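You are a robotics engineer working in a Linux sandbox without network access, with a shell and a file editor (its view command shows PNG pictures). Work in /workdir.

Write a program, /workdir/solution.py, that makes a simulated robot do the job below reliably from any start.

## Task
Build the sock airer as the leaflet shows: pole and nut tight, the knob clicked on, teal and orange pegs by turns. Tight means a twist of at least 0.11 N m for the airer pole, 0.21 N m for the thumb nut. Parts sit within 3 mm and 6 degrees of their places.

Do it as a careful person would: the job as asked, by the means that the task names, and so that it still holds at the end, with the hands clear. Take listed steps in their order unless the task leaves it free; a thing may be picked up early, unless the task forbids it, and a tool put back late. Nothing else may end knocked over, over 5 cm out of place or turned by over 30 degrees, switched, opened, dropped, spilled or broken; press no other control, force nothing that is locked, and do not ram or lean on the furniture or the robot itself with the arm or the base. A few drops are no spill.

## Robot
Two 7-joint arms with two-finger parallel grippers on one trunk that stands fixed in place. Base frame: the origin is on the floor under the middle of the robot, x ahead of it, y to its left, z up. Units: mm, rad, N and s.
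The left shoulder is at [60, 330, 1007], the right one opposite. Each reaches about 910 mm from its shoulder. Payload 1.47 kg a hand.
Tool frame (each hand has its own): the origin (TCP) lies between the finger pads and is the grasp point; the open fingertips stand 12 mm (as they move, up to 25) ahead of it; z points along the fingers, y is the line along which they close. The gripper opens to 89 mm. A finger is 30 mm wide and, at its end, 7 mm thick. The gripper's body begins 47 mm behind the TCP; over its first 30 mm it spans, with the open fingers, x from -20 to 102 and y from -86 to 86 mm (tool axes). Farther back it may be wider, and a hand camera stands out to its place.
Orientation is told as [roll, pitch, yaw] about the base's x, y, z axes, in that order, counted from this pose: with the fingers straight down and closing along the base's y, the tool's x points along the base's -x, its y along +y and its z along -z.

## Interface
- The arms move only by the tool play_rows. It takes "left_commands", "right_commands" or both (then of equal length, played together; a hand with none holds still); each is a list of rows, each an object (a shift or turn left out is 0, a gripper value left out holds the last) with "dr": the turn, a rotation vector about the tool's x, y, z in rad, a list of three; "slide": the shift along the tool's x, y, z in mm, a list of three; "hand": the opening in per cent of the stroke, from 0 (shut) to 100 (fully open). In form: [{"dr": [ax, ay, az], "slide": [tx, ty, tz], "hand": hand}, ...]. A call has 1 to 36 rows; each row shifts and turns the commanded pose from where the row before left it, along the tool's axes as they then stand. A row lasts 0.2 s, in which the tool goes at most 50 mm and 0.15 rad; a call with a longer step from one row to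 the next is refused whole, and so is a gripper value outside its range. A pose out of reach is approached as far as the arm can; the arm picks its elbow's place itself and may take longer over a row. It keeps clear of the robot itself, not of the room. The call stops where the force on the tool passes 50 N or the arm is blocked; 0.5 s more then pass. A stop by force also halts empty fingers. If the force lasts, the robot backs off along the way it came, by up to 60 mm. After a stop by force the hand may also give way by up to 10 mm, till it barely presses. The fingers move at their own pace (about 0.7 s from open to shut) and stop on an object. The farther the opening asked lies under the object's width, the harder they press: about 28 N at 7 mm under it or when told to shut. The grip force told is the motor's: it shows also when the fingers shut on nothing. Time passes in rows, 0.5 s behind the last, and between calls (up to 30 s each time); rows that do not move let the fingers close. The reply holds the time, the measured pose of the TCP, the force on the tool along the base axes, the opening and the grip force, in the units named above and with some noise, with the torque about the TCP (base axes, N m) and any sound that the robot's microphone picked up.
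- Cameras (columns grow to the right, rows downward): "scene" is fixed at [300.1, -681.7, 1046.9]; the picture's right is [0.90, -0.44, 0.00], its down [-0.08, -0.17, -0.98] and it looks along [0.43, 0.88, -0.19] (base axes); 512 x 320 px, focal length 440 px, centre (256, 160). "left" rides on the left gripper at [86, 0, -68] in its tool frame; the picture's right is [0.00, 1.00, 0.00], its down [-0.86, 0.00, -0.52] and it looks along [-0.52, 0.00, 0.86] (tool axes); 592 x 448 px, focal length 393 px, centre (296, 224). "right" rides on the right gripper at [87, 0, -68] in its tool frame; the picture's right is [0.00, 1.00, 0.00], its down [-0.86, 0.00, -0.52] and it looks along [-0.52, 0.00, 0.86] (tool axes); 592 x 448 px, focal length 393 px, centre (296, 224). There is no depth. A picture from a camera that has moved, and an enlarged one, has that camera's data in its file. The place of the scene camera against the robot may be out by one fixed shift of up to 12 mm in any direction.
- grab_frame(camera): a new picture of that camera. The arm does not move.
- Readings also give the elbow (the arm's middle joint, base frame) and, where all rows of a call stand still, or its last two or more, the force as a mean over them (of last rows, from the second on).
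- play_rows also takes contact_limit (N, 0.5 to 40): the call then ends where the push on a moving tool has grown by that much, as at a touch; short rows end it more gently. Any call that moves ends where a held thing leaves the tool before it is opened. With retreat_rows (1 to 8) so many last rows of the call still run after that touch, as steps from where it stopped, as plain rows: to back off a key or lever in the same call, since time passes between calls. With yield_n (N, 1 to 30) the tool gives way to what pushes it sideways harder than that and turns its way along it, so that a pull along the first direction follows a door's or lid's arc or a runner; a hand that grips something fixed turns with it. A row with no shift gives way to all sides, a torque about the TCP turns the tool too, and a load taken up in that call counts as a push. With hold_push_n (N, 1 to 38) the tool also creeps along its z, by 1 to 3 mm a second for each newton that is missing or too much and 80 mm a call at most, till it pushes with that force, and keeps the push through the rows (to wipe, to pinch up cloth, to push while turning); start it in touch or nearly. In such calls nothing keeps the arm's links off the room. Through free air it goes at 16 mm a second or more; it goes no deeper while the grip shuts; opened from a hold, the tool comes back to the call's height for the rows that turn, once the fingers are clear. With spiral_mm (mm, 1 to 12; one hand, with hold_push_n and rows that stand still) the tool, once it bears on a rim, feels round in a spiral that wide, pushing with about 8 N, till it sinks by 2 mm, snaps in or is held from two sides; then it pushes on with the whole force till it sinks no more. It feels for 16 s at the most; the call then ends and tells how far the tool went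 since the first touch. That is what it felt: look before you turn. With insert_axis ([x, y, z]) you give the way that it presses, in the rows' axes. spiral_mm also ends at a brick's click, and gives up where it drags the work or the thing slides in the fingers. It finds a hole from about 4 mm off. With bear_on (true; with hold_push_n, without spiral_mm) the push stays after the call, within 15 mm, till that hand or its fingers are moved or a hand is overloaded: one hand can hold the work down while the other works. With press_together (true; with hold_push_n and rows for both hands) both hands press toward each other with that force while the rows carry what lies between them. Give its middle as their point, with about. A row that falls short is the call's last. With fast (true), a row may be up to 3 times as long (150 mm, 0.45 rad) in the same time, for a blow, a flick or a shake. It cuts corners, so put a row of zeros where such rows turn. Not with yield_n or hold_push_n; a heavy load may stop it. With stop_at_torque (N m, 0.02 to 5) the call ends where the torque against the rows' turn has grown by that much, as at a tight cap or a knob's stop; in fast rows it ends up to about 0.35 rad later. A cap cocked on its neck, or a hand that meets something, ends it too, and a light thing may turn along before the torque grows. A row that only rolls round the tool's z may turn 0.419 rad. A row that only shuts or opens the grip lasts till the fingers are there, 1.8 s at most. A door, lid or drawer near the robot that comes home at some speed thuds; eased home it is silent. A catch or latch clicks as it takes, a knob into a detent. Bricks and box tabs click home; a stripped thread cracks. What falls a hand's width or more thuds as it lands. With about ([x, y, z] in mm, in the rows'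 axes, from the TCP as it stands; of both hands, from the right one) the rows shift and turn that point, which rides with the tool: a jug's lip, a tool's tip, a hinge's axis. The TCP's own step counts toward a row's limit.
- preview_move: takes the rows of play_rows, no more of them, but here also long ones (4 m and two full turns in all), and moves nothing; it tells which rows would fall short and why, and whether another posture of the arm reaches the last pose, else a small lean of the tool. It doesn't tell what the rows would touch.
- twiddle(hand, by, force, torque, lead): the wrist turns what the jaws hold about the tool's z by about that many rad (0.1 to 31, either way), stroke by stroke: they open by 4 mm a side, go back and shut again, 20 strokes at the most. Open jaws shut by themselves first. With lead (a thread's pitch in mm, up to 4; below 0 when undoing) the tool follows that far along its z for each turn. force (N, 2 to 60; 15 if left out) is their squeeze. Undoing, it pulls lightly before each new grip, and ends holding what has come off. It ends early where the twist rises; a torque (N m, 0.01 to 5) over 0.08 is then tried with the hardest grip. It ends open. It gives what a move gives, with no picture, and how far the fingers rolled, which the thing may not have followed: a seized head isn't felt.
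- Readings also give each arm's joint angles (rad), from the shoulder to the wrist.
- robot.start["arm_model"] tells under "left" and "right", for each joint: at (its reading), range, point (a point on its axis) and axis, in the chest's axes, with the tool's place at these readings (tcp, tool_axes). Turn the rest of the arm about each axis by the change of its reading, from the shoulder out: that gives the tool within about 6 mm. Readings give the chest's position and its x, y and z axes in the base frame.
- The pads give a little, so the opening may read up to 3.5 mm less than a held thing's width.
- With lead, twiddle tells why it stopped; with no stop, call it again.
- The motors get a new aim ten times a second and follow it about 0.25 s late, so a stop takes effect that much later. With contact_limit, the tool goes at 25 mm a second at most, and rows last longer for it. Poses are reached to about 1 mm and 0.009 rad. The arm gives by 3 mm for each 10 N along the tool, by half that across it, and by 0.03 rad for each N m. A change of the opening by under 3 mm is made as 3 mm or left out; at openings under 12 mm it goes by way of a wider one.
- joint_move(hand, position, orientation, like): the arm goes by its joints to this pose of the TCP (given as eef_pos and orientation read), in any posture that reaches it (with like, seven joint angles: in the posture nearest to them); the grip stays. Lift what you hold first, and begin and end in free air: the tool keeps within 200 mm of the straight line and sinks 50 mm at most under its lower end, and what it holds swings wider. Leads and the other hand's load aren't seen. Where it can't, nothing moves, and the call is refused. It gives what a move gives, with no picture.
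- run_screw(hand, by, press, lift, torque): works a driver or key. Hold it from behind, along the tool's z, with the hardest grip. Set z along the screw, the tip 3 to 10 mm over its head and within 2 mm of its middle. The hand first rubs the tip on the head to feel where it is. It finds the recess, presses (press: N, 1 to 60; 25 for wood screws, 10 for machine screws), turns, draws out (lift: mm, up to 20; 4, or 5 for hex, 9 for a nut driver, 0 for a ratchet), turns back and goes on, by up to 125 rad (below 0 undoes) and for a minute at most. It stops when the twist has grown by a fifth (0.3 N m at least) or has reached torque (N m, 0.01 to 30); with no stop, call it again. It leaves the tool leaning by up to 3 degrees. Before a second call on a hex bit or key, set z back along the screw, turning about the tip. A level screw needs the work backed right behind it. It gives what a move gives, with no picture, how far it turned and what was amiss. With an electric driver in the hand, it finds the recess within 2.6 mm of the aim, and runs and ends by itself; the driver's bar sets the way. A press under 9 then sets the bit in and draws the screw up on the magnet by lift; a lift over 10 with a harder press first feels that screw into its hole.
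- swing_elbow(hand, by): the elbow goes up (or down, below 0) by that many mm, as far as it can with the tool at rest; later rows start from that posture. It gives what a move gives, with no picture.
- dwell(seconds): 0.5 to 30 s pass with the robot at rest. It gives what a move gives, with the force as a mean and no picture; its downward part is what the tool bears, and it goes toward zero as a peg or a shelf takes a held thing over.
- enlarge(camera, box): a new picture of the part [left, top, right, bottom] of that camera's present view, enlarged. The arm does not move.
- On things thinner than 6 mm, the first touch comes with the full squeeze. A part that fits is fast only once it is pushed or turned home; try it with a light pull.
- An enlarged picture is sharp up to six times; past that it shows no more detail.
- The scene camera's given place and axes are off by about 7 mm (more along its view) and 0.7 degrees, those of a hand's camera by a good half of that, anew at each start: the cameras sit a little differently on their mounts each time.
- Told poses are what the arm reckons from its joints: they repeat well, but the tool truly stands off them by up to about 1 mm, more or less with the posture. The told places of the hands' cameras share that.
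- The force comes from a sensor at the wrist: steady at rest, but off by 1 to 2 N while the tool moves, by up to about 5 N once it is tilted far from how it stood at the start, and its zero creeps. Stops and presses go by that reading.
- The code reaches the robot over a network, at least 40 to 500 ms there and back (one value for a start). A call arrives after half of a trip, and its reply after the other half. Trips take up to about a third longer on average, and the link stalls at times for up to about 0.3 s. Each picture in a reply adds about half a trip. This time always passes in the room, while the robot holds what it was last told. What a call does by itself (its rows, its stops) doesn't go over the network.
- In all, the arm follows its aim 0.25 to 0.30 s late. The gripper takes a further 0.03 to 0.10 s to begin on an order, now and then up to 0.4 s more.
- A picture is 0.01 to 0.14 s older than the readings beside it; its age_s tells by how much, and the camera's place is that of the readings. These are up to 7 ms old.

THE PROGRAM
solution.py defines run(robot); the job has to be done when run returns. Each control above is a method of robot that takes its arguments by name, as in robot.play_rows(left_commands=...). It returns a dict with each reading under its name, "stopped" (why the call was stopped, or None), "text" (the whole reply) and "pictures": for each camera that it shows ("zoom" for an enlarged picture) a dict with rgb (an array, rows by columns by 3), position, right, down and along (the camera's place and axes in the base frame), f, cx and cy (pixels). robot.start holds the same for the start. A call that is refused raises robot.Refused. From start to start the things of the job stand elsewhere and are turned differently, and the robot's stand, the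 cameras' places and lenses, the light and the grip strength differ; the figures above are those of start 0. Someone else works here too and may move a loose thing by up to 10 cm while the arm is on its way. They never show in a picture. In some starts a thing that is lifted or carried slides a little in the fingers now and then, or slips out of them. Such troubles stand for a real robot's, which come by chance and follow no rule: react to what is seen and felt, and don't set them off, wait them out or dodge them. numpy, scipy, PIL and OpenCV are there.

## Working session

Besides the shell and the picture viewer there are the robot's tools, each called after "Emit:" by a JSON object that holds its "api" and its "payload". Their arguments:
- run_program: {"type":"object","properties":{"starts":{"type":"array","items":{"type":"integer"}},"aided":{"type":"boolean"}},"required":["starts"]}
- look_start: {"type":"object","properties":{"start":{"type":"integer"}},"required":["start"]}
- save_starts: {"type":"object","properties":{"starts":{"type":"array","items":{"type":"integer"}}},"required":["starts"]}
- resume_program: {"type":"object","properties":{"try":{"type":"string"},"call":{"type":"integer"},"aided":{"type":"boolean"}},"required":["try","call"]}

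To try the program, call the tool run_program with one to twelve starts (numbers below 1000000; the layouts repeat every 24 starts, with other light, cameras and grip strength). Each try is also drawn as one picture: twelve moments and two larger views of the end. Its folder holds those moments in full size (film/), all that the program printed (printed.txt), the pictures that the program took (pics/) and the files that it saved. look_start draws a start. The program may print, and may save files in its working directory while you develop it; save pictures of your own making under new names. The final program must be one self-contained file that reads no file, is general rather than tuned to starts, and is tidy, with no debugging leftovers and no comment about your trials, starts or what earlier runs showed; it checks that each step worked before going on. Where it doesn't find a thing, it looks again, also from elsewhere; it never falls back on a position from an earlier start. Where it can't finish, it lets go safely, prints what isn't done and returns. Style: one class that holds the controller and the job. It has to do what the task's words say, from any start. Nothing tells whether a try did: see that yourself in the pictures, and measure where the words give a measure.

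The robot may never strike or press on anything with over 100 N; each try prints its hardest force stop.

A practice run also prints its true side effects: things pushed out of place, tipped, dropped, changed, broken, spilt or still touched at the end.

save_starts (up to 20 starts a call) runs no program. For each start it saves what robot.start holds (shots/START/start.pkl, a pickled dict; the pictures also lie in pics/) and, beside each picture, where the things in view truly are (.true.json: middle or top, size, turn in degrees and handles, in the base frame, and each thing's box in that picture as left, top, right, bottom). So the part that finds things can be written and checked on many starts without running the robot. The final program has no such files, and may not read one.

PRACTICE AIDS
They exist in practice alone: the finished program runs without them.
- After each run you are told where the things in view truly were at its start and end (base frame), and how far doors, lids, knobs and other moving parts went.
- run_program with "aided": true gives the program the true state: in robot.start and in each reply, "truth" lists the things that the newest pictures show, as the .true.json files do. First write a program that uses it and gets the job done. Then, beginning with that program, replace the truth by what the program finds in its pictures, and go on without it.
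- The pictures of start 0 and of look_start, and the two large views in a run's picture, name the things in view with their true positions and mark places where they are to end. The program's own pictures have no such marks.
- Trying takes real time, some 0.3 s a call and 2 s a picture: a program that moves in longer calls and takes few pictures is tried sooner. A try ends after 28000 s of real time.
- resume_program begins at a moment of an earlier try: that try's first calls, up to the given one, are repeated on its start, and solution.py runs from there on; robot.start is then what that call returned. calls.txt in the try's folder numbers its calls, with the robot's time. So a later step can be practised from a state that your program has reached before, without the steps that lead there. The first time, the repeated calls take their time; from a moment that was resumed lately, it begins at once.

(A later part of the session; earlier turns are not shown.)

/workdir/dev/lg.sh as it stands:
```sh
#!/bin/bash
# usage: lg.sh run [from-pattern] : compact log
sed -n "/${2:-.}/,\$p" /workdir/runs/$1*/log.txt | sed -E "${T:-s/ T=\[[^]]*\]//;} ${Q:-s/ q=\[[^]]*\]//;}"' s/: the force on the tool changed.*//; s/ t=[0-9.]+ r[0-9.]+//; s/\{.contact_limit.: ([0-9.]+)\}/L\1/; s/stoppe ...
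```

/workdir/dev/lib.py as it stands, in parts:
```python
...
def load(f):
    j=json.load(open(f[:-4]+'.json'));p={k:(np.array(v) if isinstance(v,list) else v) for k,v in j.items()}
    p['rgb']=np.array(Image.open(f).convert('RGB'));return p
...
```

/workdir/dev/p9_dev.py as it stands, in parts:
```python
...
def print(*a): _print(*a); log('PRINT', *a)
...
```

Emit:
{"api": "run_program", "payload": {"starts": [28,29,30,31,32,33,34,35,36,37,38,39]}}

```text
start 28: the program ran to its end; ended at 1243 s after 470 calls; force stops 0; side effects: none; picture: runs/028_start28/film.png
truly, at the start (base frame, mm): airer foot middle [714.0, 235.0, 756.0], turned -98.0 degrees; bearing bush middle [824.0, -127.0, 753.0], turned -96.0 degrees; airer hub middle [660.0, 46.0, 752.0], turned -112.0 degrees; airer arm middle [574.0, 493.0, 762.0], turned -95.0 degrees; dolly peg middle [644.0, -147.0, 781.0], turned -58.0 degrees; airer arm middle [616.0, 489.0, 762.0], turned -95.0 degrees; dolly peg middle [665.0, -181.0, 781.0], turned -58.0 degrees; airer arm middle [657.0, 485.0, 762.0], turned -95.0 degrees; dolly peg middle [686.0, -215.0, 781.0], turned -58.0 degrees; airer arm middle [699.0, 481.0, 762.0], turned -95.0 degrees; dolly peg middle [678.0, -126.0, 781.0], turned -58.0 degrees; airer arm middle [741.0, 478.0, 762.0], turned -95.0 degrees; dolly peg middle [699.0, -160.0, 781.0], turned -58.0 degrees; airer arm middle [783.0, 474.0, 762.0], turned -95.0 degrees; dolly peg middle [720.0, -194.0, 781.0], turned -58.0 degrees; clamp disc middle [831.0, -62.0, 753.0], turned -96.0 degrees
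truly, at the end (base frame, mm): airer foot middle [600.0, 210.0, 756.0], turned -103.0 degrees; bearing bush middle [600.0, 210.0, 868.0], turned -102.0 degrees; airer hub middle [600.0, 211.0, 885.0], turned -103.0 degrees; airer arm middle [652.0, 162.0, 894.0], turned -43.0 degrees; dolly peg middle [575.0, 99.0, 889.0], turned -54.0 degrees; airer arm middle [585.0, 142.0, 894.0], turned -103.0 degrees; dolly peg middle [491.0, 176.0, 889.0], turned -39.0 degrees; airer arm middle [616.0, 279.0, 896.0], turned 77.0 degrees; dolly peg middle [517.0, 290.0, 889.0], turned -7.0 degrees; airer arm middle [549.0, 259.0, 894.0], turned 136.0 degrees; dolly peg middle [685.0, 132.0, 889.0], turned -32.0 degrees; airer arm middle [533.0, 189.0, 894.0], turned -163.0 degrees; dolly peg middle [710.0, 245.0, 891.0], turned -3.0 degrees; airer arm middle [667.0, 231.0, 895.0], turned 17.0 degrees; dolly peg middle [626.0, 323.0, 892.0], turned -4.0 degrees; clamp disc middle [600.0, 210.0, 914.0], turned -97.0 degrees
real 1436 cpu 24

start 29: the program ran to its end; ended at 1304 s after 478 calls; force stops 0; side effects: none; picture: runs/028_start29/film.png
truly, at the start (base frame, mm): airer foot middle [716.0, 162.0, 756.0], turned -60.0 degrees; bearing bush middle [778.0, -68.0, 753.0], turned -91.0 degrees; airer hub middle [688.0, 2.0, 752.0], turned -73.0 degrees; airer arm middle [582.0, 464.0, 762.0], turned -68.0 degrees; dolly peg middle [629.0, -99.0, 781.0], turned -66.0 degrees; airer arm middle [621.0, 479.0, 762.0], turned -68.0 degrees; dolly peg middle [645.0, -135.0, 781.0], turned -66.0 degrees; airer arm middle [660.0, 495.0, 762.0], turned -68.0 degrees; dolly peg middle [661.0, -172.0, 781.0], turned -66.0 degrees; airer arm middle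 [699.0, 510.0, 762.0], turned -68.0 degrees; dolly peg middle [665.0, -83.0, 781.0], turned -66.0 degrees; airer arm middle [738.0, 526.0, 762.0], turned -68.0 degrees; dolly peg middle [682.0, -119.0, 781.0], turned -66.0 degrees; airer arm middle [777.0, 541.0, 762.0], turned -68.0 degrees; dolly peg middle [698.0, -156.0, 781.0], turned -66.0 degrees; clamp disc middle [779.0, -3.0, 753.0], turned -91.0 degrees
truly, at the end (base frame, mm): airer foot middle [610.0, 180.0, 756.0], turned -61.0 degrees; airer hub middle [610.0, 179.0, 885.0], turned -47.0 degrees; airer arm middle [590.0, 111.0, 895.0], turned -106.0 degrees; dolly peg middle [578.0, 69.0, 890.0], turned -59.0 degrees; airer arm middle [630.0, 247.0, 895.0], turned 73.0 degrees; dolly peg middle [499.0, 152.0, 889.0], turned -42.0 degrees; airer arm middle [659.0, 128.0, 894.0], turned -47.0 degrees; dolly peg middle [531.0, 263.0, 889.0], turned -26.0 degrees; airer arm middle [562.0, 230.0, 894.0], turned 133.0 degrees; dolly peg middle [689.0, 95.0, 889.0], turned -35.0 degrees; airer arm middle [542.0, 163.0, 894.0], turned -166.0 degrees; dolly peg middle [722.0, 206.0, 891.0], turned 1.0 degrees; airer arm middle [679.0, 195.0, 895.0], turned 14.0 degrees; dolly peg middle [643.0, 289.0, 890.0], turned -59.0 degrees; clamp disc middle [610.0, 180.0, 914.0], turned -91.0 degrees; airer pole middle [610.0, 180.0, 851.0], turned -63.0 degrees
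real 1437 cpu 25

start 30: the program ran to its end; ended at 1466 s after 528 calls; force stops 0; side effects: none; picture: runs/028_start30/film.png
truly, at the start (base frame, mm): airer foot middle [731.0, 236.0, 756.0], turned -85.0 degrees; bearing bush middle [854.0, -93.0, 753.0], turned -80.0 degrees; airer hub middle [659.0, -7.0, 752.0], turned -122.0 degrees; airer arm middle [585.0, 486.0, 762.0], turned -78.0 degrees; dolly peg middle [666.0, -128.0, 781.0], turned -87.0 degrees; airer arm middle [626.0, 494.0, 762.0], turned -78.0 degrees; dolly peg middle [667.0, -168.0, 781.0], turned -87.0 degrees; airer arm middle [668.0, 503.0, 762.0], turned -78.0 degrees; dolly peg middle [669.0, -208.0, 781.0], turned -87.0 degrees; airer arm middle [709.0, 511.0, 762.0], turned -78.0 degrees; dolly peg middle [706.0, -126.0, 781.0], turned -87.0 degrees; airer arm middle [750.0, 519.0, 762.0], turned -78.0 degrees; dolly peg middle [707.0, -166.0, 781.0], turned -87.0 degrees; airer arm middle [791.0, 528.0, 762.0], turned -78.0 degrees; dolly peg middle [709.0, -206.0, 781.0], turned -87.0 degrees; clamp disc middle [843.0, -29.0, 753.0], turned -80.0 degrees
truly, at the end (base frame, mm): airer foot middle [591.0, 219.0, 756.0], turned -88.0 degrees; bearing bush middle [591.0, 219.0, 868.0], turned -62.0 degrees; airer hub middle [591.0, 220.0, 885.0], turned -104.0 degrees; airer arm middle [574.0, 151.0, 894.0], turned -104.0 degrees; dolly peg middle [509.0, 299.0, 889.0], turned -57.0 degrees; airer arm middle [609.0, 287.0, 895.0], turned 75.0 degrees; dolly peg middle [620.0, 331.0, 890.0], turned -22.0 degrees; airer arm middle [642.0, 171.0, 894.0], turned -44.0 degrees; dolly peg middle [563.0, 108.0, 889.0], turned -53.0 degrees; airer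 arm middle [541.0, 268.0, 894.0], turned 136.0 degrees; dolly peg middle [674.0, 139.0, 889.0], turned -104.0 degrees; airer arm middle [523.0, 200.0, 894.0], turned -164.0 degrees; dolly peg middle [702.0, 251.0, 890.0], turned -57.0 degrees; airer arm middle [659.0, 238.0, 895.0], turned 16.0 degrees; dolly peg middle [480.0, 187.0, 889.0], turned -48.0 degrees; clamp disc middle [591.0, 219.0, 914.0], turned -85.0 degrees
Setback while trying to fit the disc: the disc slipped out of the fingers.
Setback while trying to click on the knob: the fingers missed the knob.
Setback while trying to fit the pegs: the teal peg can't be made out in the fingers.
Setback while trying to fit the pegs: the teal peg can't be made out in the fingers.
Setback while trying to fit the pegs: the teal peg can't be made out in the fingers.
real 1634 cpu 29

start 31: the program ran to its end; ended at 1401 s after 519 calls; force stops 0; side effects: none; picture: runs/028_start31/film.png
truly, at the start (base frame, mm): airer foot middle [732.0, 170.0, 756.0], turned -96.0 degrees; bearing bush middle [791.0, -39.0, 753.0], turned -86.0 degrees; airer hub middle [666.0, 16.0, 752.0], turned -127.0 degrees; airer arm middle [585.0, 434.0, 762.0], turned -79.0 degrees; dolly peg middle [639.0, -110.0, 781.0], turned -72.0 degrees; airer arm middle [626.0, 443.0, 762.0], turned -79.0 degrees; dolly peg middle [651.0, -149.0, 781.0], turned -72.0 degrees; airer arm middle [667.0, 451.0, 762.0], turned -79.0 degrees; dolly peg middle [663.0, -187.0, 781.0], turned -72.0 degrees; airer arm middle [708.0, 459.0, 762.0], turned -79.0 degrees; dolly peg middle [677.0, -98.0, 781.0], turned -72.0 degrees; airer arm middle [750.0, 467.0, 762.0], turned -79.0 degrees; dolly peg middle [689.0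, -136.0, 781.0], turned -72.0 degrees; airer arm middle [791.0, 475.0, 762.0], turned -79.0 degrees; dolly peg middle [701.0, -174.0, 781.0], turned -72.0 degrees; clamp disc middle [786.0, 25.0, 753.0], turned -86.0 degrees
truly, at the end (base frame, mm): airer foot middle [610.0, 180.0, 756.0], turned -97.0 degrees; bearing bush middle [610.0, 179.0, 868.0], turned -59.0 degrees; airer hub middle [610.0, 180.0, 885.0], turned -104.0 degrees; airer arm middle [593.0, 111.0, 894.0], turned -104.0 degrees; dolly peg middle [582.0, 68.0, 889.0], turned -64.0 degrees; airer arm middle [627.0, 248.0, 896.0], turned 76.0 degrees; dolly peg middle [500.0, 149.0, 889.0], turned -38.0 degrees; airer arm middle [661.0, 131.0, 894.0], turned -44.0 degrees; dolly peg middle [527.0, 260.0, 890.0], turned -24.0 degrees; airer arm middle [560.0, 229.0, 895.0], turned 136.0 degrees; dolly peg middle [693.0, 99.0, 889.0], turned -32.0 degrees; airer arm middle [543.0, 161.0, 894.0], turned -164.0 degrees; dolly peg middle [721.0, 211.0, 890.0], turned -11.0 degrees; airer arm middle [678.0, 199.0, 895.0], turned 16.0 degrees; dolly peg middle [639.0, 292.0, 892.0], turned -63.0 degrees; clamp disc middle [610.0, 180.0, 914.0], turned -96.0 degrees
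Setback while trying to fit the bush: it found no way there; nothing moved.
Setback while trying to fit the bush: the bush doesn't go home.
real 1632 cpu 28

start 32: the program ran to its end; ended at 1319 s after 483 calls; force stops 0; side effects: none; picture: runs/028_start32/film.png
truly, at the start (base frame, mm): airer foot middle [734.0, 227.0, 756.0], turned -85.0 degrees; bearing bush middle [851.0, -39.0, 753.0], turned -89.0 degrees; airer hub middle [697.0, -14.0, 752.0], turned -62.0 degrees; airer arm middle [561.0, 484.0, 762.0], turned -68.0 degrees; dolly peg middle [677.0, -145.0, 781.0], turned -70.0 degrees; airer arm middle [600.0, 500.0, 762.0], turned -68.0 degrees; dolly peg middle [691.0, -183.0, 781.0], turned -70.0 degrees; airer arm middle [639.0, 515.0, 762.0], turned -68.0 degrees; dolly peg middle [704.0, -221.0, 781.0], turned -70.0 degrees; airer arm middle [678.0, 531.0, 762.0], turned -68.0 degrees; dolly peg middle [715.0, -132.0, 781.0], turned -70.0 degrees; airer arm middle [717.0, 547.0, 762.0], turned -68.0 degrees; dolly peg middle [728.0, -170.0, 781.0], turned -70.0 degrees; airer arm middle [756.0, 562.0, 762.0], turned -68.0 degrees; dolly peg middle [742.0, -207.0, 781.0], turned -70.0 degrees; clamp disc middle [850.0, 26.0, 753.0], turned -89.0 degrees
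truly, at the end (base frame, mm): airer foot middle [591.0, 231.0, 756.0], turned -86.0 degrees; airer hub middle [591.0, 230.0, 885.0], turned -41.0 degrees; airer arm middle [578.0, 161.0, 894.0], turned -101.0 degrees; dolly peg middle [570.0, 116.0, 889.0], turned -30.0 degrees; airer arm middle [604.0, 299.0, 894.0], turned 79.0 degrees; dolly peg middle [612.0, 343.0, 890.0], turned -13.0 degrees; airer arm middle [644.0, 184.0, 894.0], turned -40.0 degrees; dolly peg middle [700.0, 267.0, 890.0], turned -35.0 degrees; airer arm middle [537.0, 276.0, 894.0], turned 139.0 degrees; dolly peg middle [482.0, 192.0, 889.0], turned -36.0 degrees; airer arm middle [524.0, 206.0, 894.0], turned -161.0 degrees; dolly peg middle [504.0, 305.0, 889.0], turned -20.0 degrees; airer arm middle [657.0, 253.0, 895.0], turned 19.0 degrees; dolly peg middle [678.0, 155.0, 889.0], turned -78.0 degrees; clamp disc middle [590.0, 231.0, 914.0], turned -122.0 degrees; airer pole middle [591.0, 231.0, 851.0], turned -59.0 degrees
real 1408 cpu 21

start 33: the program ran to its end; ended at 1465 s after 552 calls; force stops 0; side effects: none; picture: runs/028_start33/film.png
truly, at the start (base frame, mm): airer foot middle [715.0, 234.0, 756.0], turned -76.0 degrees; bearing bush middle [828.0, 17.0, 753.0], turned -81.0 degrees; airer hub middle [594.0, 45.0, 752.0], turned -95.0 degrees; airer arm middle [575.0, 432.0, 762.0], turned -91.0 degrees; dolly peg middle [634.0, -130.0, 781.0], turned -61.0 degrees; airer arm middle [617.0, 432.0, 762.0], turned -91.0 degrees; dolly peg middle [653.0, -165.0, 781.0], turned -61.0 degrees; airer arm middle [659.0, 431.0, 762.0], turned -91.0 degrees; dolly peg middle [672.0, -200.0, 781.0], turned -61.0 degrees; airer arm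 middle [701.0, 430.0, 762.0], turned -91.0 degrees; dolly peg middle [669.0, -111.0, 781.0], turned -61.0 degrees; airer arm middle [743.0, 430.0, 762.0], turned -91.0 degrees; dolly peg middle [688.0, -146.0, 781.0], turned -61.0 degrees; airer arm middle [785.0, 429.0, 762.0], turned -91.0 degrees; dolly peg middle [708.0, -181.0, 781.0], turned -61.0 degrees; clamp disc middle [818.0, 81.0, 753.0], turned -81.0 degrees
truly, at the end (base frame, mm): airer foot middle [582.0, 259.0, 756.0], turned -76.0 degrees; airer hub middle [581.0, 260.0, 885.0], turned -97.0 degrees; airer arm middle [572.0, 189.0, 894.0], turned -98.0 degrees; dolly peg middle [567.0, 145.0, 889.0], turned -54.0 degrees; airer arm middle [591.0, 329.0, 896.0], turned 82.0 degrees; dolly peg middle [476.0, 215.0, 889.0], turned -28.0 degrees; airer arm middle [517.0, 232.0, 894.0], turned -157.0 degrees; dolly peg middle [491.0, 330.0, 890.0], turned -12.0 degrees; airer arm middle [646.0, 286.0, 895.0], turned 22.0 degrees; dolly peg middle [673.0, 189.0, 889.0], turned -20.0 degrees; airer arm middle [637.0, 216.0, 894.0], turned -38.0 degrees; dolly peg middle [688.0, 303.0, 890.0], turned 8.0 degrees; airer arm middle [526.0, 303.0, 894.0], turned 142.0 degrees; dolly peg middle [598.0, 373.0, 892.0], turned -44.0 degrees; clamp disc middle [581.0, 259.0, 914.0], turned -133.0 degrees; airer pole middle [582.0, 259.0, 851.0], turned -53.0 degrees
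Setback while trying to fit the bush: the left hand doesn't reach its place.
Setback while trying to fit the hub: the fingers missed the hub.
Setback while trying to fit the pegs: the airer's arm isn't where it was.
Setback while trying to fit the pegs: the airer's arm isn't where it was.
Setback while trying to fit the pegs: the airer's arm isn't where it was.
real 1672 cpu 49

start 34: the program ran to its end; ended at 1205 s after 475 calls; force stops 0; side effects: none; picture: runs/028_start34/film.png
truly, at the start (base frame, mm): airer foot middle [711.0, 163.0, 756.0], turned -63.0 degrees; bearing bush middle [796.0, -61.0, 753.0], turned -81.0 degrees; airer hub middle [678.0, -20.0, 752.0], turned -84.0 degrees; airer arm middle [583.0, 402.0, 762.0], turned -58.0 degrees; dolly peg middle [654.0, -116.0, 781.0], turned -90.0 degrees; airer arm middle [619.0, 424.0, 762.0], turned -58.0 degrees; dolly peg middle [653.0, -156.0, 781.0], turned -90.0 degrees; airer arm middle [654.0, 446.0, 762.0], turned -58.0 degrees; dolly peg middle [653.0, -196.0, 781.0], turned -90.0 degrees; airer arm middle [690.0, 468.0, 762.0], turned -58.0 degrees; dolly peg middle [694.0, -116.0, 781.0], turned -90.0 degrees; airer arm middle [726.0, 490.0, 762.0], turned -58.0 degrees; dolly peg middle [693.0, -156.0, 781.0], turned -90.0 degrees; airer arm middle [762.0, 512.0, 762.0], turned -58.0 degrees; dolly peg middle [693.0, -196.0, 781.0], turned -90.0 degrees; clamp disc middle [786.0, 4.0, 753.0], turned -81.0 degrees
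truly, at the end (base frame, mm): airer foot middle [589.0, 220.0, 756.0], turned -60.0 degrees; airer hub middle [590.0, 220.0, 885.0], turned -41.0 degrees; airer arm middle [576.0, 151.0, 894.0], turned -101.0 degrees; dolly peg middle [699.0, 257.0, 890.0], turned -85.0 degrees; airer arm middle [604.0, 289.0, 895.0], turned 78.0 degrees; dolly peg middle [676.0, 144.0, 889.0], turned -42.0 degrees; airer arm middle [642.0, 174.0, 894.0], turned -41.0 degrees; dolly peg middle [567.0, 108.0, 889.0], turned -55.0 degrees; airer arm middle [537.0, 267.0, 894.0], turned 138.0 degrees; dolly peg middle [613.0, 333.0, 891.0], turned -11.0 degrees; airer arm middle [523.0, 198.0, 894.0], turned -161.0 degrees; dolly peg middle [504.0, 296.0, 888.0], turned -48.0 degrees; airer arm middle [656.0, 243.0, 895.0], turned 18.0 degrees; dolly peg middle [481.0, 184.0, 889.0], turned -77.0 degrees; clamp disc middle [590.0, 221.0, 914.0], turned -87.0 degrees; airer pole middle [589.0, 220.0, 851.0], turned -51.0 degrees
real 1323 cpu 25

start 35: the program ran to its end; ended at 1276 s after 478 calls; force stops 0; side effects: none; picture: runs/028_start35/film.png
truly, at the start (base frame, mm): airer foot middle [753.0, 167.0, 756.0], turned -56.0 degrees; bearing bush middle [819.0, -58.0, 753.0], turned -100.0 degrees; airer hub middle [631.0, -17.0, 752.0], turned -63.0 degrees; airer arm middle [532.0, 341.0, 762.0], turned -83.0 degrees; dolly peg middle [688.0, -101.0, 781.0], turned -119.0 degrees; airer arm middle [574.0, 346.0, 762.0], turned -83.0 degrees; dolly peg middle [669.0, -136.0, 781.0], turned -119.0 degrees; airer arm middle [616.0, 352.0, 762.0], turned -83.0 degrees; dolly peg middle [650.0, -171.0, 781.0], turned -119.0 degrees; airer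 arm middle [657.0, 357.0, 762.0], turned -83.0 degrees; dolly peg middle [723.0, -120.0, 781.0], turned -119.0 degrees; airer arm middle [699.0, 362.0, 762.0], turned -83.0 degrees; dolly peg middle [704.0, -155.0, 781.0], turned -119.0 degrees; airer arm middle [741.0, 368.0, 762.0], turned -83.0 degrees; dolly peg middle [685.0, -190.0, 781.0], turned -119.0 degrees; clamp disc middle [831.0, 6.0, 753.0], turned -100.0 degrees
truly, at the end (base frame, mm): airer foot middle [601.0, 150.0, 756.0], turned -62.0 degrees; airer hub middle [602.0, 150.0, 885.0], turned -48.0 degrees; airer arm middle [624.0, 216.0, 895.0], turned 72.0 degrees; dolly peg middle [714.0, 173.0, 890.0], turned -98.0 degrees; airer arm middle [580.0, 83.0, 894.0], turned -108.0 degrees; dolly peg middle [679.0, 64.0, 889.0], turned -131.0 degrees; airer arm middle [649.0, 97.0, 894.0], turned -48.0 degrees; dolly peg middle [566.0, 40.0, 889.0], turned -152.0 degrees; airer arm middle [555.0, 202.0, 894.0], turned 132.0 degrees; dolly peg middle [638.0, 259.0, 890.0], turned -112.0 degrees; airer arm middle [533.0, 135.0, 894.0], turned -168.0 degrees; dolly peg middle [526.0, 235.0, 889.0], turned -85.0 degrees; airer arm middle [670.0, 164.0, 894.0], turned 12.0 degrees; dolly peg middle [490.0, 126.0, 889.0], turned -50.0 degrees; clamp disc middle [602.0, 150.0, 914.0], turned -111.0 degrees; airer pole middle [601.0, 150.0, 851.0], turned -71.0 degrees
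real 1480 cpu 41

start 36: the program ran to its end; ended at 702 s after 263 calls; force stops 0; side effects: none; picture: runs/028_start36/film.png
truly, at the start (base frame, mm): airer foot middle [718.0, 215.0, 756.0], turned -124.0 degrees; bearing bush middle [819.0, -117.0, 753.0], turned -111.0 degrees; airer hub middle [659.0, 29.0, 752.0], turned -63.0 degrees; airer arm middle [538.0, 482.0, 762.0], turned -85.0 degrees; dolly peg middle [663.0, -144.0, 781.0], turned -98.0 degrees; airer arm middle [580.0, 486.0, 762.0], turned -85.0 degrees; dolly peg middle [657.0, -183.0, 781.0], turned -98.0 degrees; airer arm middle [622.0, 490.0, 762.0], turned -85.0 degrees; dolly peg middle [651.0, -223.0, 781.0], turned -98.0 degrees; airer arm middle [664.0, 493.0, 762.0], turned -85.0 degrees; dolly peg middle [702.0, -149.0, 781.0], turned -98.0 degrees; airer arm middle [705.0, 497.0, 762.0], turned -85.0 degrees; dolly peg middle [697.0, -189.0, 781.0], turned -98.0 degrees; airer arm middle [747.0, 501.0, 762.0], turned -85.0 degrees; dolly peg middle [691.0, -228.0, 781.0], turned -98.0 degrees; clamp disc middle [842.0, -57.0, 753.0], turned -111.0 degrees
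truly, at the end (base frame, mm): airer foot middle [610.0, 191.0, 756.0], turned -128.0 degrees; bearing bush middle [610.0, 191.0, 868.0], turned -126.0 degrees; airer hub middle [609.0, 190.0, 885.0], turned -43.0 degrees; airer arm middle [626.0, 259.0, 892.0], turned 77.0 degrees; dolly peg middle [663.0, -144.0, 781.0], turned -98.0 degrees; airer arm middle [593.0, 121.0, 892.0], turned -103.0 degrees; dolly peg middle [657.0, -183.0, 781.0], turned -98.0 degrees; airer arm middle [661.0, 142.0, 892.0], turned -43.0 degrees; dolly peg middle [651.0, -223.0, 781.0], turned -98.0 degrees; airer arm middle [558.0, 239.0, 892.0], turned 137.0 degrees; airer arm middle [542.0, 170.0, 892.0], turned -163.0 degrees; airer arm middle [708.0, 393.0, 748.0], turned 137.0 degrees; dolly peg middle [691.0, -228.0, 781.0], turned -98.0 degrees; clamp disc middle [842.0, -57.0, 753.0], turned -111.0 degrees; airer pole middle [610.0, 191.0, 851.0], turned -79.0 degrees; thumb nut middle [585.0, -17.0, 747.0], turned -87.0 degrees
xes, opening)
    ~~~~~~~~~~^^^^^^^^^^^^^^^^^^^^^^^^^^^^^^^
  File "solution.py", line 733, in cross
    if not self.follow(hand, best[1], still=2, opening=opening):
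           ~~~~~~~~~~~^^^^^^^^^^^^^^^^^^^^^^^^^^^^^^^^^^^^^^^^^
  File "solution.py", line 635, in follow
    reply = self.call("play_rows", **{f"{hand}_commands": rows + [{"slide": [0, 0, 0]}] * still}, **options)
  File "solution.py", line 1341, in call
    return super().call(control, **k)
           ~~~~~~~~~~~~^^^^^^^^^^^^^^
  File "solution.py", line 601, in call
    self.things.remove(lost)
    ~~~~~~~~~~~~~~~~~~^^^^^^
ValueError: The truth value of an array with more than one element is ambiguous. Use a.any() or a.all()

real 595 cpu 22

start 37: the program ran to its end; ended at 1230 s after 475 calls; force stops 0; side effects: none; picture: runs/028_start37/film.png
truly, at the start (base frame, mm): airer foot middle [702.0, 182.0, 756.0], turned -123.0 degrees; bearing bush middle [829.0, -117.0, 753.0], turned -114.0 degrees; airer hub middle [622.0, 20.0, 752.0], turned -98.0 degrees; airer arm middle [577.0, 402.0, 762.0], turned -70.0 degrees; dolly peg middle [631.0, -133.0, 781.0], turned -94.0 degrees; airer arm middle [616.0, 416.0, 762.0], turned -70.0 degrees; dolly peg middle [628.0, -173.0, 781.0], turned -94.0 degrees; airer arm middle [656.0, 431.0, 762.0], turned -70.0 degrees; dolly peg middle [626.0, -213.0, 781.0], turned -94.0 degrees; airer arm middle [695.0, 445.0, 762.0], turned -70.0 degrees; dolly peg middle [671.0, -136.0, 781.0], turned -94.0 degrees; airer arm middle [735.0, 459.0, 762.0], turned -70.0 degrees; dolly peg middle [668.0, -176.0, 781.0], turned -94.0 degrees; airer arm middle [774.0, 474.0, 762.0], turned -70.0 degrees; dolly peg middle [666.0, -216.0, 781.0], turned -94.0 degrees; clamp disc middle [855.0, -58.0, 753.0], turned -114.0 degrees
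truly, at the end (base frame, mm): airer foot middle [611.0, 180.0, 756.0], turned -122.0 degrees; airer hub middle [611.0, 180.0, 885.0], turned -104.0 degrees; airer arm middle [594.0, 111.0, 894.0], turned -104.0 degrees; dolly peg middle [528.0, 260.0, 889.0], turned -52.0 degrees; airer arm middle [628.0, 248.0, 895.0], turned 76.0 degrees; dolly peg middle [694.0, 100.0, 889.0], turned -46.0 degrees; airer arm middle [662.0, 131.0, 894.0], turned -44.0 degrees; dolly peg middle [583.0, 68.0, 889.0], turned -59.0 degrees; airer arm middle [561.0, 229.0, 894.0], turned 136.0 degrees; dolly peg middle [639.0, 291.0, 890.0], turned -60.0 degrees; airer arm middle [543.0, 161.0, 894.0], turned -164.0 degrees; dolly peg middle [721.0, 211.0, 890.0], turned -29.0 degrees; airer arm middle [678.0, 199.0, 895.0], turned 16.0 degrees; dolly peg middle [501.0, 149.0, 889.0], turned -74.0 degrees; clamp disc middle [611.0, 180.0, 914.0], turned -114.0 degrees; airer pole middle [611.0, 180.0, 851.0], turned -85.0 degrees
real 1390 cpu 39

start 38: the program ran to its end; ended at 1229 s after 398 calls; force stops 0; side effects: none; picture: runs/028_start38/film.png
truly, at the start (base frame, mm): airer foot middle [727.0, 210.0, 756.0], turned -92.0 degrees; bearing bush middle [839.0, -75.0, 753.0], turned -65.0 degrees; airer hub middle [697.0, 60.0, 752.0], turned -77.0 degrees; airer arm middle [541.0, 406.0, 762.0], turned -89.0 degrees; dolly peg middle [685.0, -135.0, 781.0], turned -120.0 degrees; airer arm middle [583.0, 406.0, 762.0], turned -89.0 degrees; dolly peg middle [665.0, -170.0, 781.0], turned -120.0 degrees; airer arm middle [625.0, 407.0, 762.0], turned -89.0 degrees; dolly peg middle [645.0, -205.0, 781.0], turned -120.0 degrees; airer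 arm middle [667.0, 407.0, 762.0], turned -89.0 degrees; dolly peg middle [719.0, -155.0, 781.0], turned -120.0 degrees; airer arm middle [709.0, 408.0, 762.0], turned -89.0 degrees; dolly peg middle [699.0, -190.0, 781.0], turned -120.0 degrees; airer arm middle [751.0, 408.0, 762.0], turned -89.0 degrees; dolly peg middle [679.0, -225.0, 781.0], turned -120.0 degrees; clamp disc middle [812.0, -16.0, 753.0], turned -65.0 degrees
truly, at the end (base frame, mm): airer foot middle [610.0, 190.0, 756.0], turned -95.0 degrees; airer hub middle [609.0, 189.0, 885.0], turned -45.0 degrees; airer arm middle [560.0, 239.0, 895.0], turned 135.0 degrees; dolly peg middle [685.0, -135.0, 781.0], turned -120.0 degrees; airer arm middle [628.0, 257.0, 894.0], turned 75.0 degrees; airer arm middle [659.0, 139.0, 894.0], turned -46.0 degrees; dolly peg middle [719.0, -155.0, 781.0], turned -120.0 degrees; airer arm middle [541.0, 172.0, 895.0], turned -165.0 degrees; dolly peg middle [699.0, -190.0, 781.0], turned -120.0 degrees; airer arm middle [678.0, 207.0, 894.0], turned 15.0 degrees; dolly peg middle [528.0, 10.0, 747.0], turned -151.0 degrees; clamp disc middle [610.0, 190.0, 914.0], turned -66.0 degrees; airer pole middle [610.0, 190.0, 851.0], turned -35.0 degrees; thumb nut middle [610.0, 190.0, 926.0], turned -95.0 degrees; arm rest middle [646.0, 422.0, 752.0], turned -89.0 degrees
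Setback while trying to fit the pegs: the orange peg slipped out of the fingers.
Setback while trying to fit the pegs: the orange peg isn't where it was.
Setback while trying to fit the pegs: the orange peg isn't where it was.
Setback while trying to fit the pegs: the orange peg isn't where it was.
FAILED fit the pegs
real 1336 cpu 23

start 39: the program ran to its end; ended at 669 s after 271 calls; force stops 0; side effects: none; picture: runs/028_start39/film.png
truly, at the start (base frame, mm): airer foot middle [744.0, 175.0, 756.0], turned -73.0 degrees; bearing bush middle [794.0, -44.0, 753.0], turned -78.0 degrees; airer hub middle [649.0, 30.0, 752.0], turned -102.0 degrees; airer arm middle [576.0, 514.0, 762.0], turned -97.0 degrees; dolly peg middle [645.0, -141.0, 781.0], turned -99.0 degrees; airer arm middle [618.0, 509.0, 762.0], turned -97.0 degrees; dolly peg middle [639.0, -181.0, 781.0], turned -99.0 degrees; airer arm middle [659.0, 504.0, 762.0], turned -97.0 degrees; dolly peg middle [632.0, -220.0, 781.0], turned -99.0 degrees; airer arm middle [701.0, 499.0, 762.0], turned -97.0 degrees; dolly peg middle [685.0, -148.0, 781.0], turned -99.0 degrees; airer arm middle [743.0, 494.0, 762.0], turned -97.0 degrees; dolly peg middle [678.0, -187.0, 781.0], turned -99.0 degrees; airer arm middle [784.0, 488.0, 762.0], turned -97.0 degrees; dolly peg middle [672.0, -226.0, 781.0], turned -99.0 degrees; clamp disc middle [781.0, 20.0, 753.0], turned -78.0 degrees
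truly, at the end (base frame, mm): airer foot middle [610.0, 179.0, 756.0], turned -75.0 degrees; bearing bush middle [610.0, 179.0, 868.0], turned -60.0 degrees; airer hub middle [610.0, 180.0, 885.0], turned -106.0 degrees; airer arm middle [679.0, 197.0, 892.0], turned 14.0 degrees; dolly peg middle [645.0, -141.0, 781.0], turned -99.0 degrees; airer arm middle [629.0, 248.0, 892.0], turned 74.0 degrees; airer arm middle [591.0, 112.0, 892.0], turned -106.0 degrees; dolly peg middle [632.0, -220.0, 781.0], turned -99.0 degrees; airer arm middle [542.0, 162.0, 892.0], turned -166.0 degrees; dolly peg middle [685.0, -148.0, 781.0], turned -99.0 degrees; airer arm middle [659.0, 129.0, 892.0], turned -46.0 degrees; dolly peg middle [678.0, -187.0, 781.0], turned -99.0 degrees; airer arm middle [837.0, 455.0, 762.0], turned -5.0 degrees; clamp disc middle [781.0, 20.0, 753.0], turned -78.0 degrees; airer pole middle [610.0, 179.0, 851.0], turned -56.0 degrees; thumb nut middle [539.0, -11.0, 747.0], turned -66.0 degrees
xes, opening)
    ~~~~~~~~~~^^^^^^^^^^^^^^^^^^^^^^^^^^^^^^^
  File "solution.py", line 733, in cross
    if not self.follow(hand, best[1], still=2, opening=opening):
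           ~~~~~~~~~~~^^^^^^^^^^^^^^^^^^^^^^^^^^^^^^^^^^^^^^^^^
  File "solution.py", line 635, in follow
    reply = self.call("play_rows", **{f"{hand}_commands": rows + [{"slide": [0, 0, 0]}] * still}, **options)
  File "solution.py", line 1341, in call
    return super().call(control, **k)
           ~~~~~~~~~~~~^^^^^^^^^^^^^^
  File "solution.py", line 601, in call
    self.things.remove(lost)
    ~~~~~~~~~~~~~~~~~~^^^^^^
ValueError: The truth value of an array with more than one element is ambiguous. Use a.any() or a.all()

real 612 cpu 37
```

```bash
cd /workdir
ls runs/028_start28 | grep -v -E "^(fit_|ck_)"; for s in 30 36 38 39; do echo == $s; dev/lg.sh 028_start$s | grep -B7 -m1 -E "slipped|Traceback" | cut -c1-180; done
```

```text
calls.txt
film
film.png
log.txt
pics
printed.txt
solution.py
== 30
#269 play_27 r p=[836.0, -28.5, 848.8] F=[1.1, 0.8, -0.6] w=88.8 
 FIT #270 disc sup=0.92 at [843.28 -28.72 748. ] d=[-0.72 -0.72 0. ] turn=[0. 0. 0.] z=[0. 0.]
#271 play_1 r p=[836.1, -28.4, 849.3] F=[1.5, 0.7, -0.6] w=65.9 
#272 play_5 r p=[839.0, -30.3, 792.7] F=[1.1, 0.3, -0.7] w=65.9 
#273 play_6 r p=[839.0, -30.4, 778.3] F=[1.5, 0.7, 0.0] w=65.9 L5.0 
#274 play_1 r p=[839.3, -30.2, 778.6] F=[1.1, 1.1, 1.9] w=50.8 
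#275 play_5 r p=[839.2, -30.5, 805.6] F=[1.1, 0.7, -0.6] w=3.2 stop 5: the held thing left the tool; the commanded pose is now the measured one
PRINT Setback while trying to fit the disc: the disc slipped out of the fingers.
== 36
 FIT #257 arm sup=0.69 at [743.52 551.29 747. ] d=[-0.48 -0.71 0. ] turn=[ 0. 0. -1.37] z=[0. 0.]
#258 play_1 l p=[741.7, 527.5, 868.1] F=[0.0, 0.2, -0.3] w=23.7 
#259 play_5 l p=[743.8, 525.1, 810.1] F=[-0.1, 0.1, -0.3] w=23.7 
#260 play_6 l p=[744.1, 525.2, 791.9] F=[-0.1, 0.3, -0.1] w=23.7 L5.0 
#261 play_1 l p=[744.0, 525.2, 792.3] F=[0.0, 0.1, 0.4] w=9.9 
#262 play_5 l p=[743.5, 524.9, 820.1] F=[-0.1, -0.2, -0.5] w=9.9 held=[745.42 551.35 775.04] 
#263 play_34 l p=[719.0, 396.3, 962.9] F=[0.0, 0.4, -0.1] w=0.0 heard: thud stop 26: the held thing left the tool; the commanded pose is now the measured one
Traceback (most recent call last):
== 38
 FIT #338 orange peg sup=0.98 at [ 679.44 -225.47 744. ] d=[-0.56 2.53 0. ] turn=[0. 0. 0.] z=[0. 0.]
#339 play_1 r p=[676.2, -228.2, 908.5] F=[-0.1, -0.3, 1.6] w=27.6 
#340 play_5 r p=[675.9, -223.9, 855.3] F=[-0.3, -0.3, 1.5] w=27.6 
#341 play_8 r p=[676.3, -224.0, 833.8] F=[0.0, -0.5, 1.5] w=27.6 L5.0 
#342 play_1 r p=[676.2, -224.1, 833.9] F=[-0.2, -0.4, 1.7] w=17.7 
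#343 play_8 r p=[675.6, -223.9, 878.9] F=[-0.3, -0.5, 1.4] w=17.7 held=[ 678.76 -225.25 789. ] 
#344 play_27 r p=[541.0, -1.2, 1009.2] F=[-0.2, -0.6, 1.2] w=0.0 heard: thud stop 19: the held thing left the tool; the commanded pose is now the measured one
PRINT Setback while trying to fit the pegs: the orange peg slipped out of the fingers.
== 39
 FIT #265 arm sup=0.64 at [790.19 539.99 747. ] d=[ 0.19 -0.01 0. ] turn=[ 0. 0. -13.26] z=[0. 0.]
#266 play_1 l p=[784.3, 514.8, 868.1] F=[0.2, 0.2, -0.2] w=23.5 
#267 play_5 l p=[784.3, 514.1, 810.1] F=[0.0, -0.1, -0.3] w=23.5 
#268 play_6 l p=[784.3, 514.5, 792.4] F=[-0.2, -0.3, 0.2] w=23.5 L5.0 
#269 play_1 l p=[784.3, 514.5, 792.4] F=[0.1, 0.0, -0.1] w=10.1 
#270 play_5 l p=[784.4, 514.5, 820.6] F=[-0.1, 0.2, -0.3] w=10.1 held=[794.5 539.63 775.88] 
#271 play_34 l p=[756.1, 506.4, 988.7] F=[-0.2, -0.4, 0.1] w=0.0 heard: thud stop 8: the held thing left the tool; the commanded pose is now the measured one
Traceback (most recent call last):
```

```bash
cd /workdir && for s in 28 29 30 31 32 33 34 35 36 37 38 39; do echo == $s; dev/lg.sh 028_start$s | python3 -c "
import sys,re
prev=''
for l in sys.stdin:
    if 'FIT' in l and 'held=' in prev:
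        m=re.search(r'FIT #(\d+) (.*) sup=(\S+) .* d=\[(.*?)\] turn=\[(.*?)\]',l)
        d=[float(x) for x in m[4].split()];t=[float(x) for x in m[5].split()]
        n=sum(x*x for x in d)**.5; a=sum(x*x for x in t)**.5
        if n>2.2 or a>35 or float(m[3])<.65: print('  ',m[1],m[2],m[3],'d',d,'turn',round(a))
    prev=l
"; done
```

```text
== 28
   242 arm 0.90 d [2.19, -0.32, 2.23] turn 38
== 29
   245 arm 0.90 d [1.74, -0.1, 2.1] turn 25
== 30
   255 arm 0.81 d [-0.25, 0.44, 2.07] turn 36
   450 teal peg 0.64 d [-0.33, -0.36, 2.68] turn 11
   489 teal peg 0.39 d [-0.54, -0.11, 1.08] turn 27
   498 teal peg 0.29 d [-0.15, -0.58, 2.58] turn 50
   507 teal peg 0.32 d [-0.39, -0.26, 1.41] turn 52
   516 teal peg 0.52 d [-0.08, -0.15, 0.52] turn 10
== 31
   161 bush 0.97 d [0.15, 0.17, -0.13] turn 38
== 32
   308 nut 0.80 d [-1.03, -1.54, -3.08] turn 84
== 33
== 34
   243 arm 0.88 d [2.0, 0.67, 0.86] turn 30
== 35
   169 arm 0.89 d [0.58, 2.05, -0.53] turn 49
   261 arm 0.91 d [0.05, -0.09, -2.37] turn 16
   284 disc 0.75 d [0.69, 0.29, 0.01] turn 48
== 36
   157 hub 0.87 d [-0.56, 0.42, -4.29] turn 44
   195 arm 0.85 d [-0.38, -1.68, -1.11] turn 51
   213 arm 0.87 d [-1.01, 0.99, -1.82] turn 76
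   248 arm 0.88 d [1.73, 0.48, 1.35] turn 21
== 37
   84 pole 0.90 d [-0.62, -0.41, -2.97] turn 5
   170 arm 0.91 d [0.72, 1.95, 1.05] turn 61
   206 arm 0.86 d [1.56, -1.74, -4.33] turn 26
   224 arm 0.81 d [1.57, -1.75, -0.31] turn 52
== 38
   159 arm 0.88 d [1.34, 2.49, -0.17] turn 80
   213 arm 0.81 d [0.54, -0.77, -2.39] turn 11
   232 arm 0.92 d [3.05, 0.3, 1.85] turn 54
   250 arm 0.87 d [-1.65, 0.14, 1.5] turn 10
== 39
   138 bush 0.94 d [-1.58, 0.52, -1.8] turn 11
   174 arm 0.69 d [0.05, 0.7, -1.09] turn 59
   214 arm 0.83 d [1.92, 0.28, 2.47] turn 31
```

```bash
cd /workdir && python3 -c "
import json,glob
f=glob.glob('shots/4/pics/*left.true.json')[0]
j=json.load(open(f))
for x in (j if isinstance(j,list) else j['things'])[:3]: print(x)
print([x['name'] for x in (j if isinstance(j,list) else j['things'])])
"; grep CHECK runs/028_start28/log.txt | tr '\n' ';'; dev/lg.sh 028_start28 "STEP fit the disc" | sed -n 1,52p | cut -c1-210
```

```text
{'name': 'airer foot', 'centre': [714.0, 235.0, 756.0], 'size': [140.0, 136.0, 32.0], 'yaw': -98.0, 'tilt': 0, 'foot_top_z': [740.0, 772.0], 'box': [332, 297, 436, 373]}
{'name': 'bearing bush', 'centre': [824.0, -127.0, 753.0], 'size': [32.0, 32.0, 10.0], 'yaw': -96.0, 'tilt': 0, 'foot_top_z': [748.0, 758.0], 'box': [124, 383, 148, 402]}
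{'name': 'airer hub', 'centre': [660.0, 46.0, 752.0], 'size': [59.0, 59.0, 24.0], 'yaw': -112.0, 'tilt': 0, 'foot_top_z': [740.0, 764.0], 'box': [219, 289, 267, 335]}
['airer foot', 'bearing bush', 'airer hub', 'airer arm', 'dolly peg', 'airer arm', 'dolly peg', 'airer arm', 'dolly peg', 'airer arm', 'dolly peg', 'airer arm', 'dolly peg', 'airer arm', 'dolly peg', 'clamp disc']
CHECK step 1 call 54;CHECK step 2 call 67;CHECK step 3 call 110;CHECK step 4 call 129;CHECK step 5 call 160;CHECK step 5 call 178;CHECK step 5 call 196;CHECK step 5 call 214;CHECK step 5 call 232;CHECK step 5 call 249;CHECK step 5 call 271;CHECK step 6 call 275;CHECK step 7 call 294;CHECK step 8 call 325;CHECK step 9 call 347;CHECK step 9 call 365;CHECK step 9 call 386;CHECK step 9 call 406;CHECK step 9 call 424;CHECK step 9 call 444;CHECK step 9 call 465;CHECK step 10 call 469;STEP fit the disc
 TAKE right disc [830. -62. 748.] 0.75
#276 play_15 l p=[539.6, 560.3, 1079.5] F=[0.4, 0.5, 0.0] w=88.8 
#277 play_26 r p=[825.7, -64.4, 850.8] F=[1.0, -1.7, -0.4] w=88.8 
 FIT #278 disc sup=0.93 at [831.1 -62.85 748. ] d=[ 1.1 -0.85 0. ] turn=[0. 0. 0.] z=[0. 0.]
#279 play_1 r p=[825.7, -64.4, 851.0] F=[0.9, -1.8, -0.5] w=65.9 
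#280 play_5 r p=[827.7, -64.0, 793.1] F=[0.9, -1.5, -0.1] w=65.9 
#281 play_6 r p=[827.7, -64.0, 777.6] F=[1.2, -1.7, 0.1] w=65.9 L5.0 
#282 play_1 r p=[827.5, -64.1, 777.4] F=[1.2, -1.9, 0.1] w=51.5 
#283 play_5 r p=[827.1, -64.2, 805.1] F=[0.8, -1.7, -1.1] w=51.5 held=[830.65 -62.98 775.69] 
#284 play_28 r p=[552.1, 194.4, 982.9] F=[1.0, -1.8, -0.4] w=51.5 held=[555.76 195.49 953.5 ] 
 FIT #286 disc sup=0.85 at [556.65 194.76 953.25] d=[ 0.78 -0.59 -0.05] turn=[ 5.51 -23.7 -2.04] z=[-26.17 1.4 ]
 FIT #287 pole sup=0.97 at [599.64 208.84 758. ] d=[-0.24 -1.39 0. ] turn=[0. 0. 0.] z=[1.99 4.87]
#288 play_3 r p=[596.1, 209.0, 982.4] F=[1.2, -1.6, -0.2] w=51.5 held=[599.93 209.34 952.87] 
#289 play_3 r p=[596.5, 207.8, 976.7] F=[0.6, -1.9, -0.7] w=51.5 held=[600.33 208.15 947.17] 
#290 play_3 r p=[596.0, 208.7, 976.3] F=[0.9, -2.0, -0.7] w=51.5 held=[599.83 209.05 946.77] 
#291 play_27 r p=[595.9, 209.1, 938.6] F=[3.0, -0.4, 2.2] w=51.5 held=[599.79 209.47 909.07] L6.0 
#292 play_1 r p=[595.2, 208.3, 936.7] F=[0.9, -1.8, -0.1] w=61.6 
#293 play_7 r p=[595.0, 208.7, 992.5] F=[1.3, -1.9, -0.1] w=61.6 
CHECK step 7 call 294
STEP screw on the nut
 TAKE right nut [548. 30. 740.] 0.6
#295 play_15 r p=[545.6, 27.7, 847.8] F=[0.9, -1.6, -0.2] w=88.8 
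 FIT #296 nut sup=0.88 at [549.07 29.25 740. ] d=[ 1.07 -0.75 0. ] turn=[0. 0. 0.] z=[0. 0.]
#297 play_1 r p=[545.7, 27.7, 848.0] F=[0.9, -1.8, -0.2] w=44.0 
#298 play_5 r p=[545.2, 26.9, 791.4] F=[0.8, -1.8, 0.0] w=44.0 
#299 play_7 r p=[545.2, 26.6, 772.7] F=[0.9, -1.3, -0.2] w=44.0 L5.0 
#300 play_1 r p=[545.2, 26.8, 773.0] F=[0.6, -1.2, 0.1] w=29.1 
#301 play_5 r p=[545.2, 27.1, 800.7] F=[0.8, -1.7, -0.6] w=29.1 held=[549.07 29.55 767.7 ] 
#302 play_18 r p=[562.8, 173.5, 986.5] F=[0.6, -1.6, -0.9] w=29.1 held=[565.85 176.86 953.49] 
 FIT #304 nut sup=0.88 at [566.76 176.03 954.19] d=[ 1.02 -0.63 0.89] turn=[-26.03 23.02 -1.75] z=[20.82 29.63]
 FIT #305 disc sup=0.94 at [599.82 209.78 909. ] d=[0.18 0.93 0. ] turn=[0. 0. 0.] z=[0. 0.]
#306 play_3 r p=[595.4, 205.7, 985.9] F=[0.7, -1.5, -0.5] w=29.1 held=[600.03 209.26 953.95] 
#307 play_3 r p=[595.2, 205.8, 979.0] F=[0.7, -1.8, -1.2] w=29.1 held=[599.83 209.36 947.05] 
#308 play_16 r p=[595.7, 206.0, 959.2] F=[2.6, -0.1, 2.2] w=29.1 held=[600.41 209.67 927.27] L6.0 
#309 play_1 r p=[595.5, 205.8, 955.9] F=[0.7, -1.8, 0.0] w=39.7 
#310 play_5 r p=[595.0, 205.8, 994.3] F=[0.9, -1.8, -0.2] w=39.7 
#311 play_28 r p=[541.7, -499.2, 1082.5] F=[0.0, -1.2, 0.4] w=39.7 
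#312 joint0 r p=[540.1, -500.0, 1080.6] F=[0.0, -1.2, 0.4] w=39.7 
#313 play_17 l p=[571.2, 216.2, 994.7] F=[0.4, 0.6, 0.1] w=60.8 
 FIT #315 nut sup=0.72 at [599.71 209.67 926.5 ] d=[-0.11 -0.1 0. ] turn=[0. 0. 0.] z=[0. 0.]
#316 play_4 l p=[599.5, 209.7, 979.7] F=[0.2, 0.7, 0.1] w=60.8 
#317 play_7 l p=[600.1, 209.7, 954.6] F=[0.3, 0.9, 0.0] w=60.8 L5.0 
#318 twidd0 l p=[600.5, 210.2, 952.2] F=[0.4, 0.7, -0.2] w=44.8 {'by': 25.0, 'torque': 0.32} fingers rolled: 19.024 strokes: 7
#319 twidd0 l p=[599.8, 210.0, 950.3] F=[0.3, 1.0, 0.1] w=44.5 {'by': 25.0, 'torque': 0.32} fingers rolled: 15.359 strokes: 6
#320 twidd0 l p=[599.7, 210.1, 950.1] F=[0.4, 0.8, -0.3] w=44.5 {'by': 25.0, 'torque': 0.32} fingers rolled: 4.032 strokes: 4 stopped: the twist at the wrist rose to the torque asked for
#321 play_1 l p=[599.7, 210.1, 950.1] F=[0.3, 0.8, -0.4] w=50.4 
#322 play_7 l p=[599.3, 210.0, 1000.1] F=[0.2, 1.1, -0.4] w=50.4 
#323 play_15 l p=[560.7, 217.0, 1087.1] F=[0.2, 0.7, -0.6] w=88.8 
 INSPECT [599.71 209.67 740. ] [('arm', 17), ('arm', 77), ('arm', 137), ('arm', -163), ('arm', -103), ('arm', -43)]
CHECK step 8 call 325
STEP click on the knob
```

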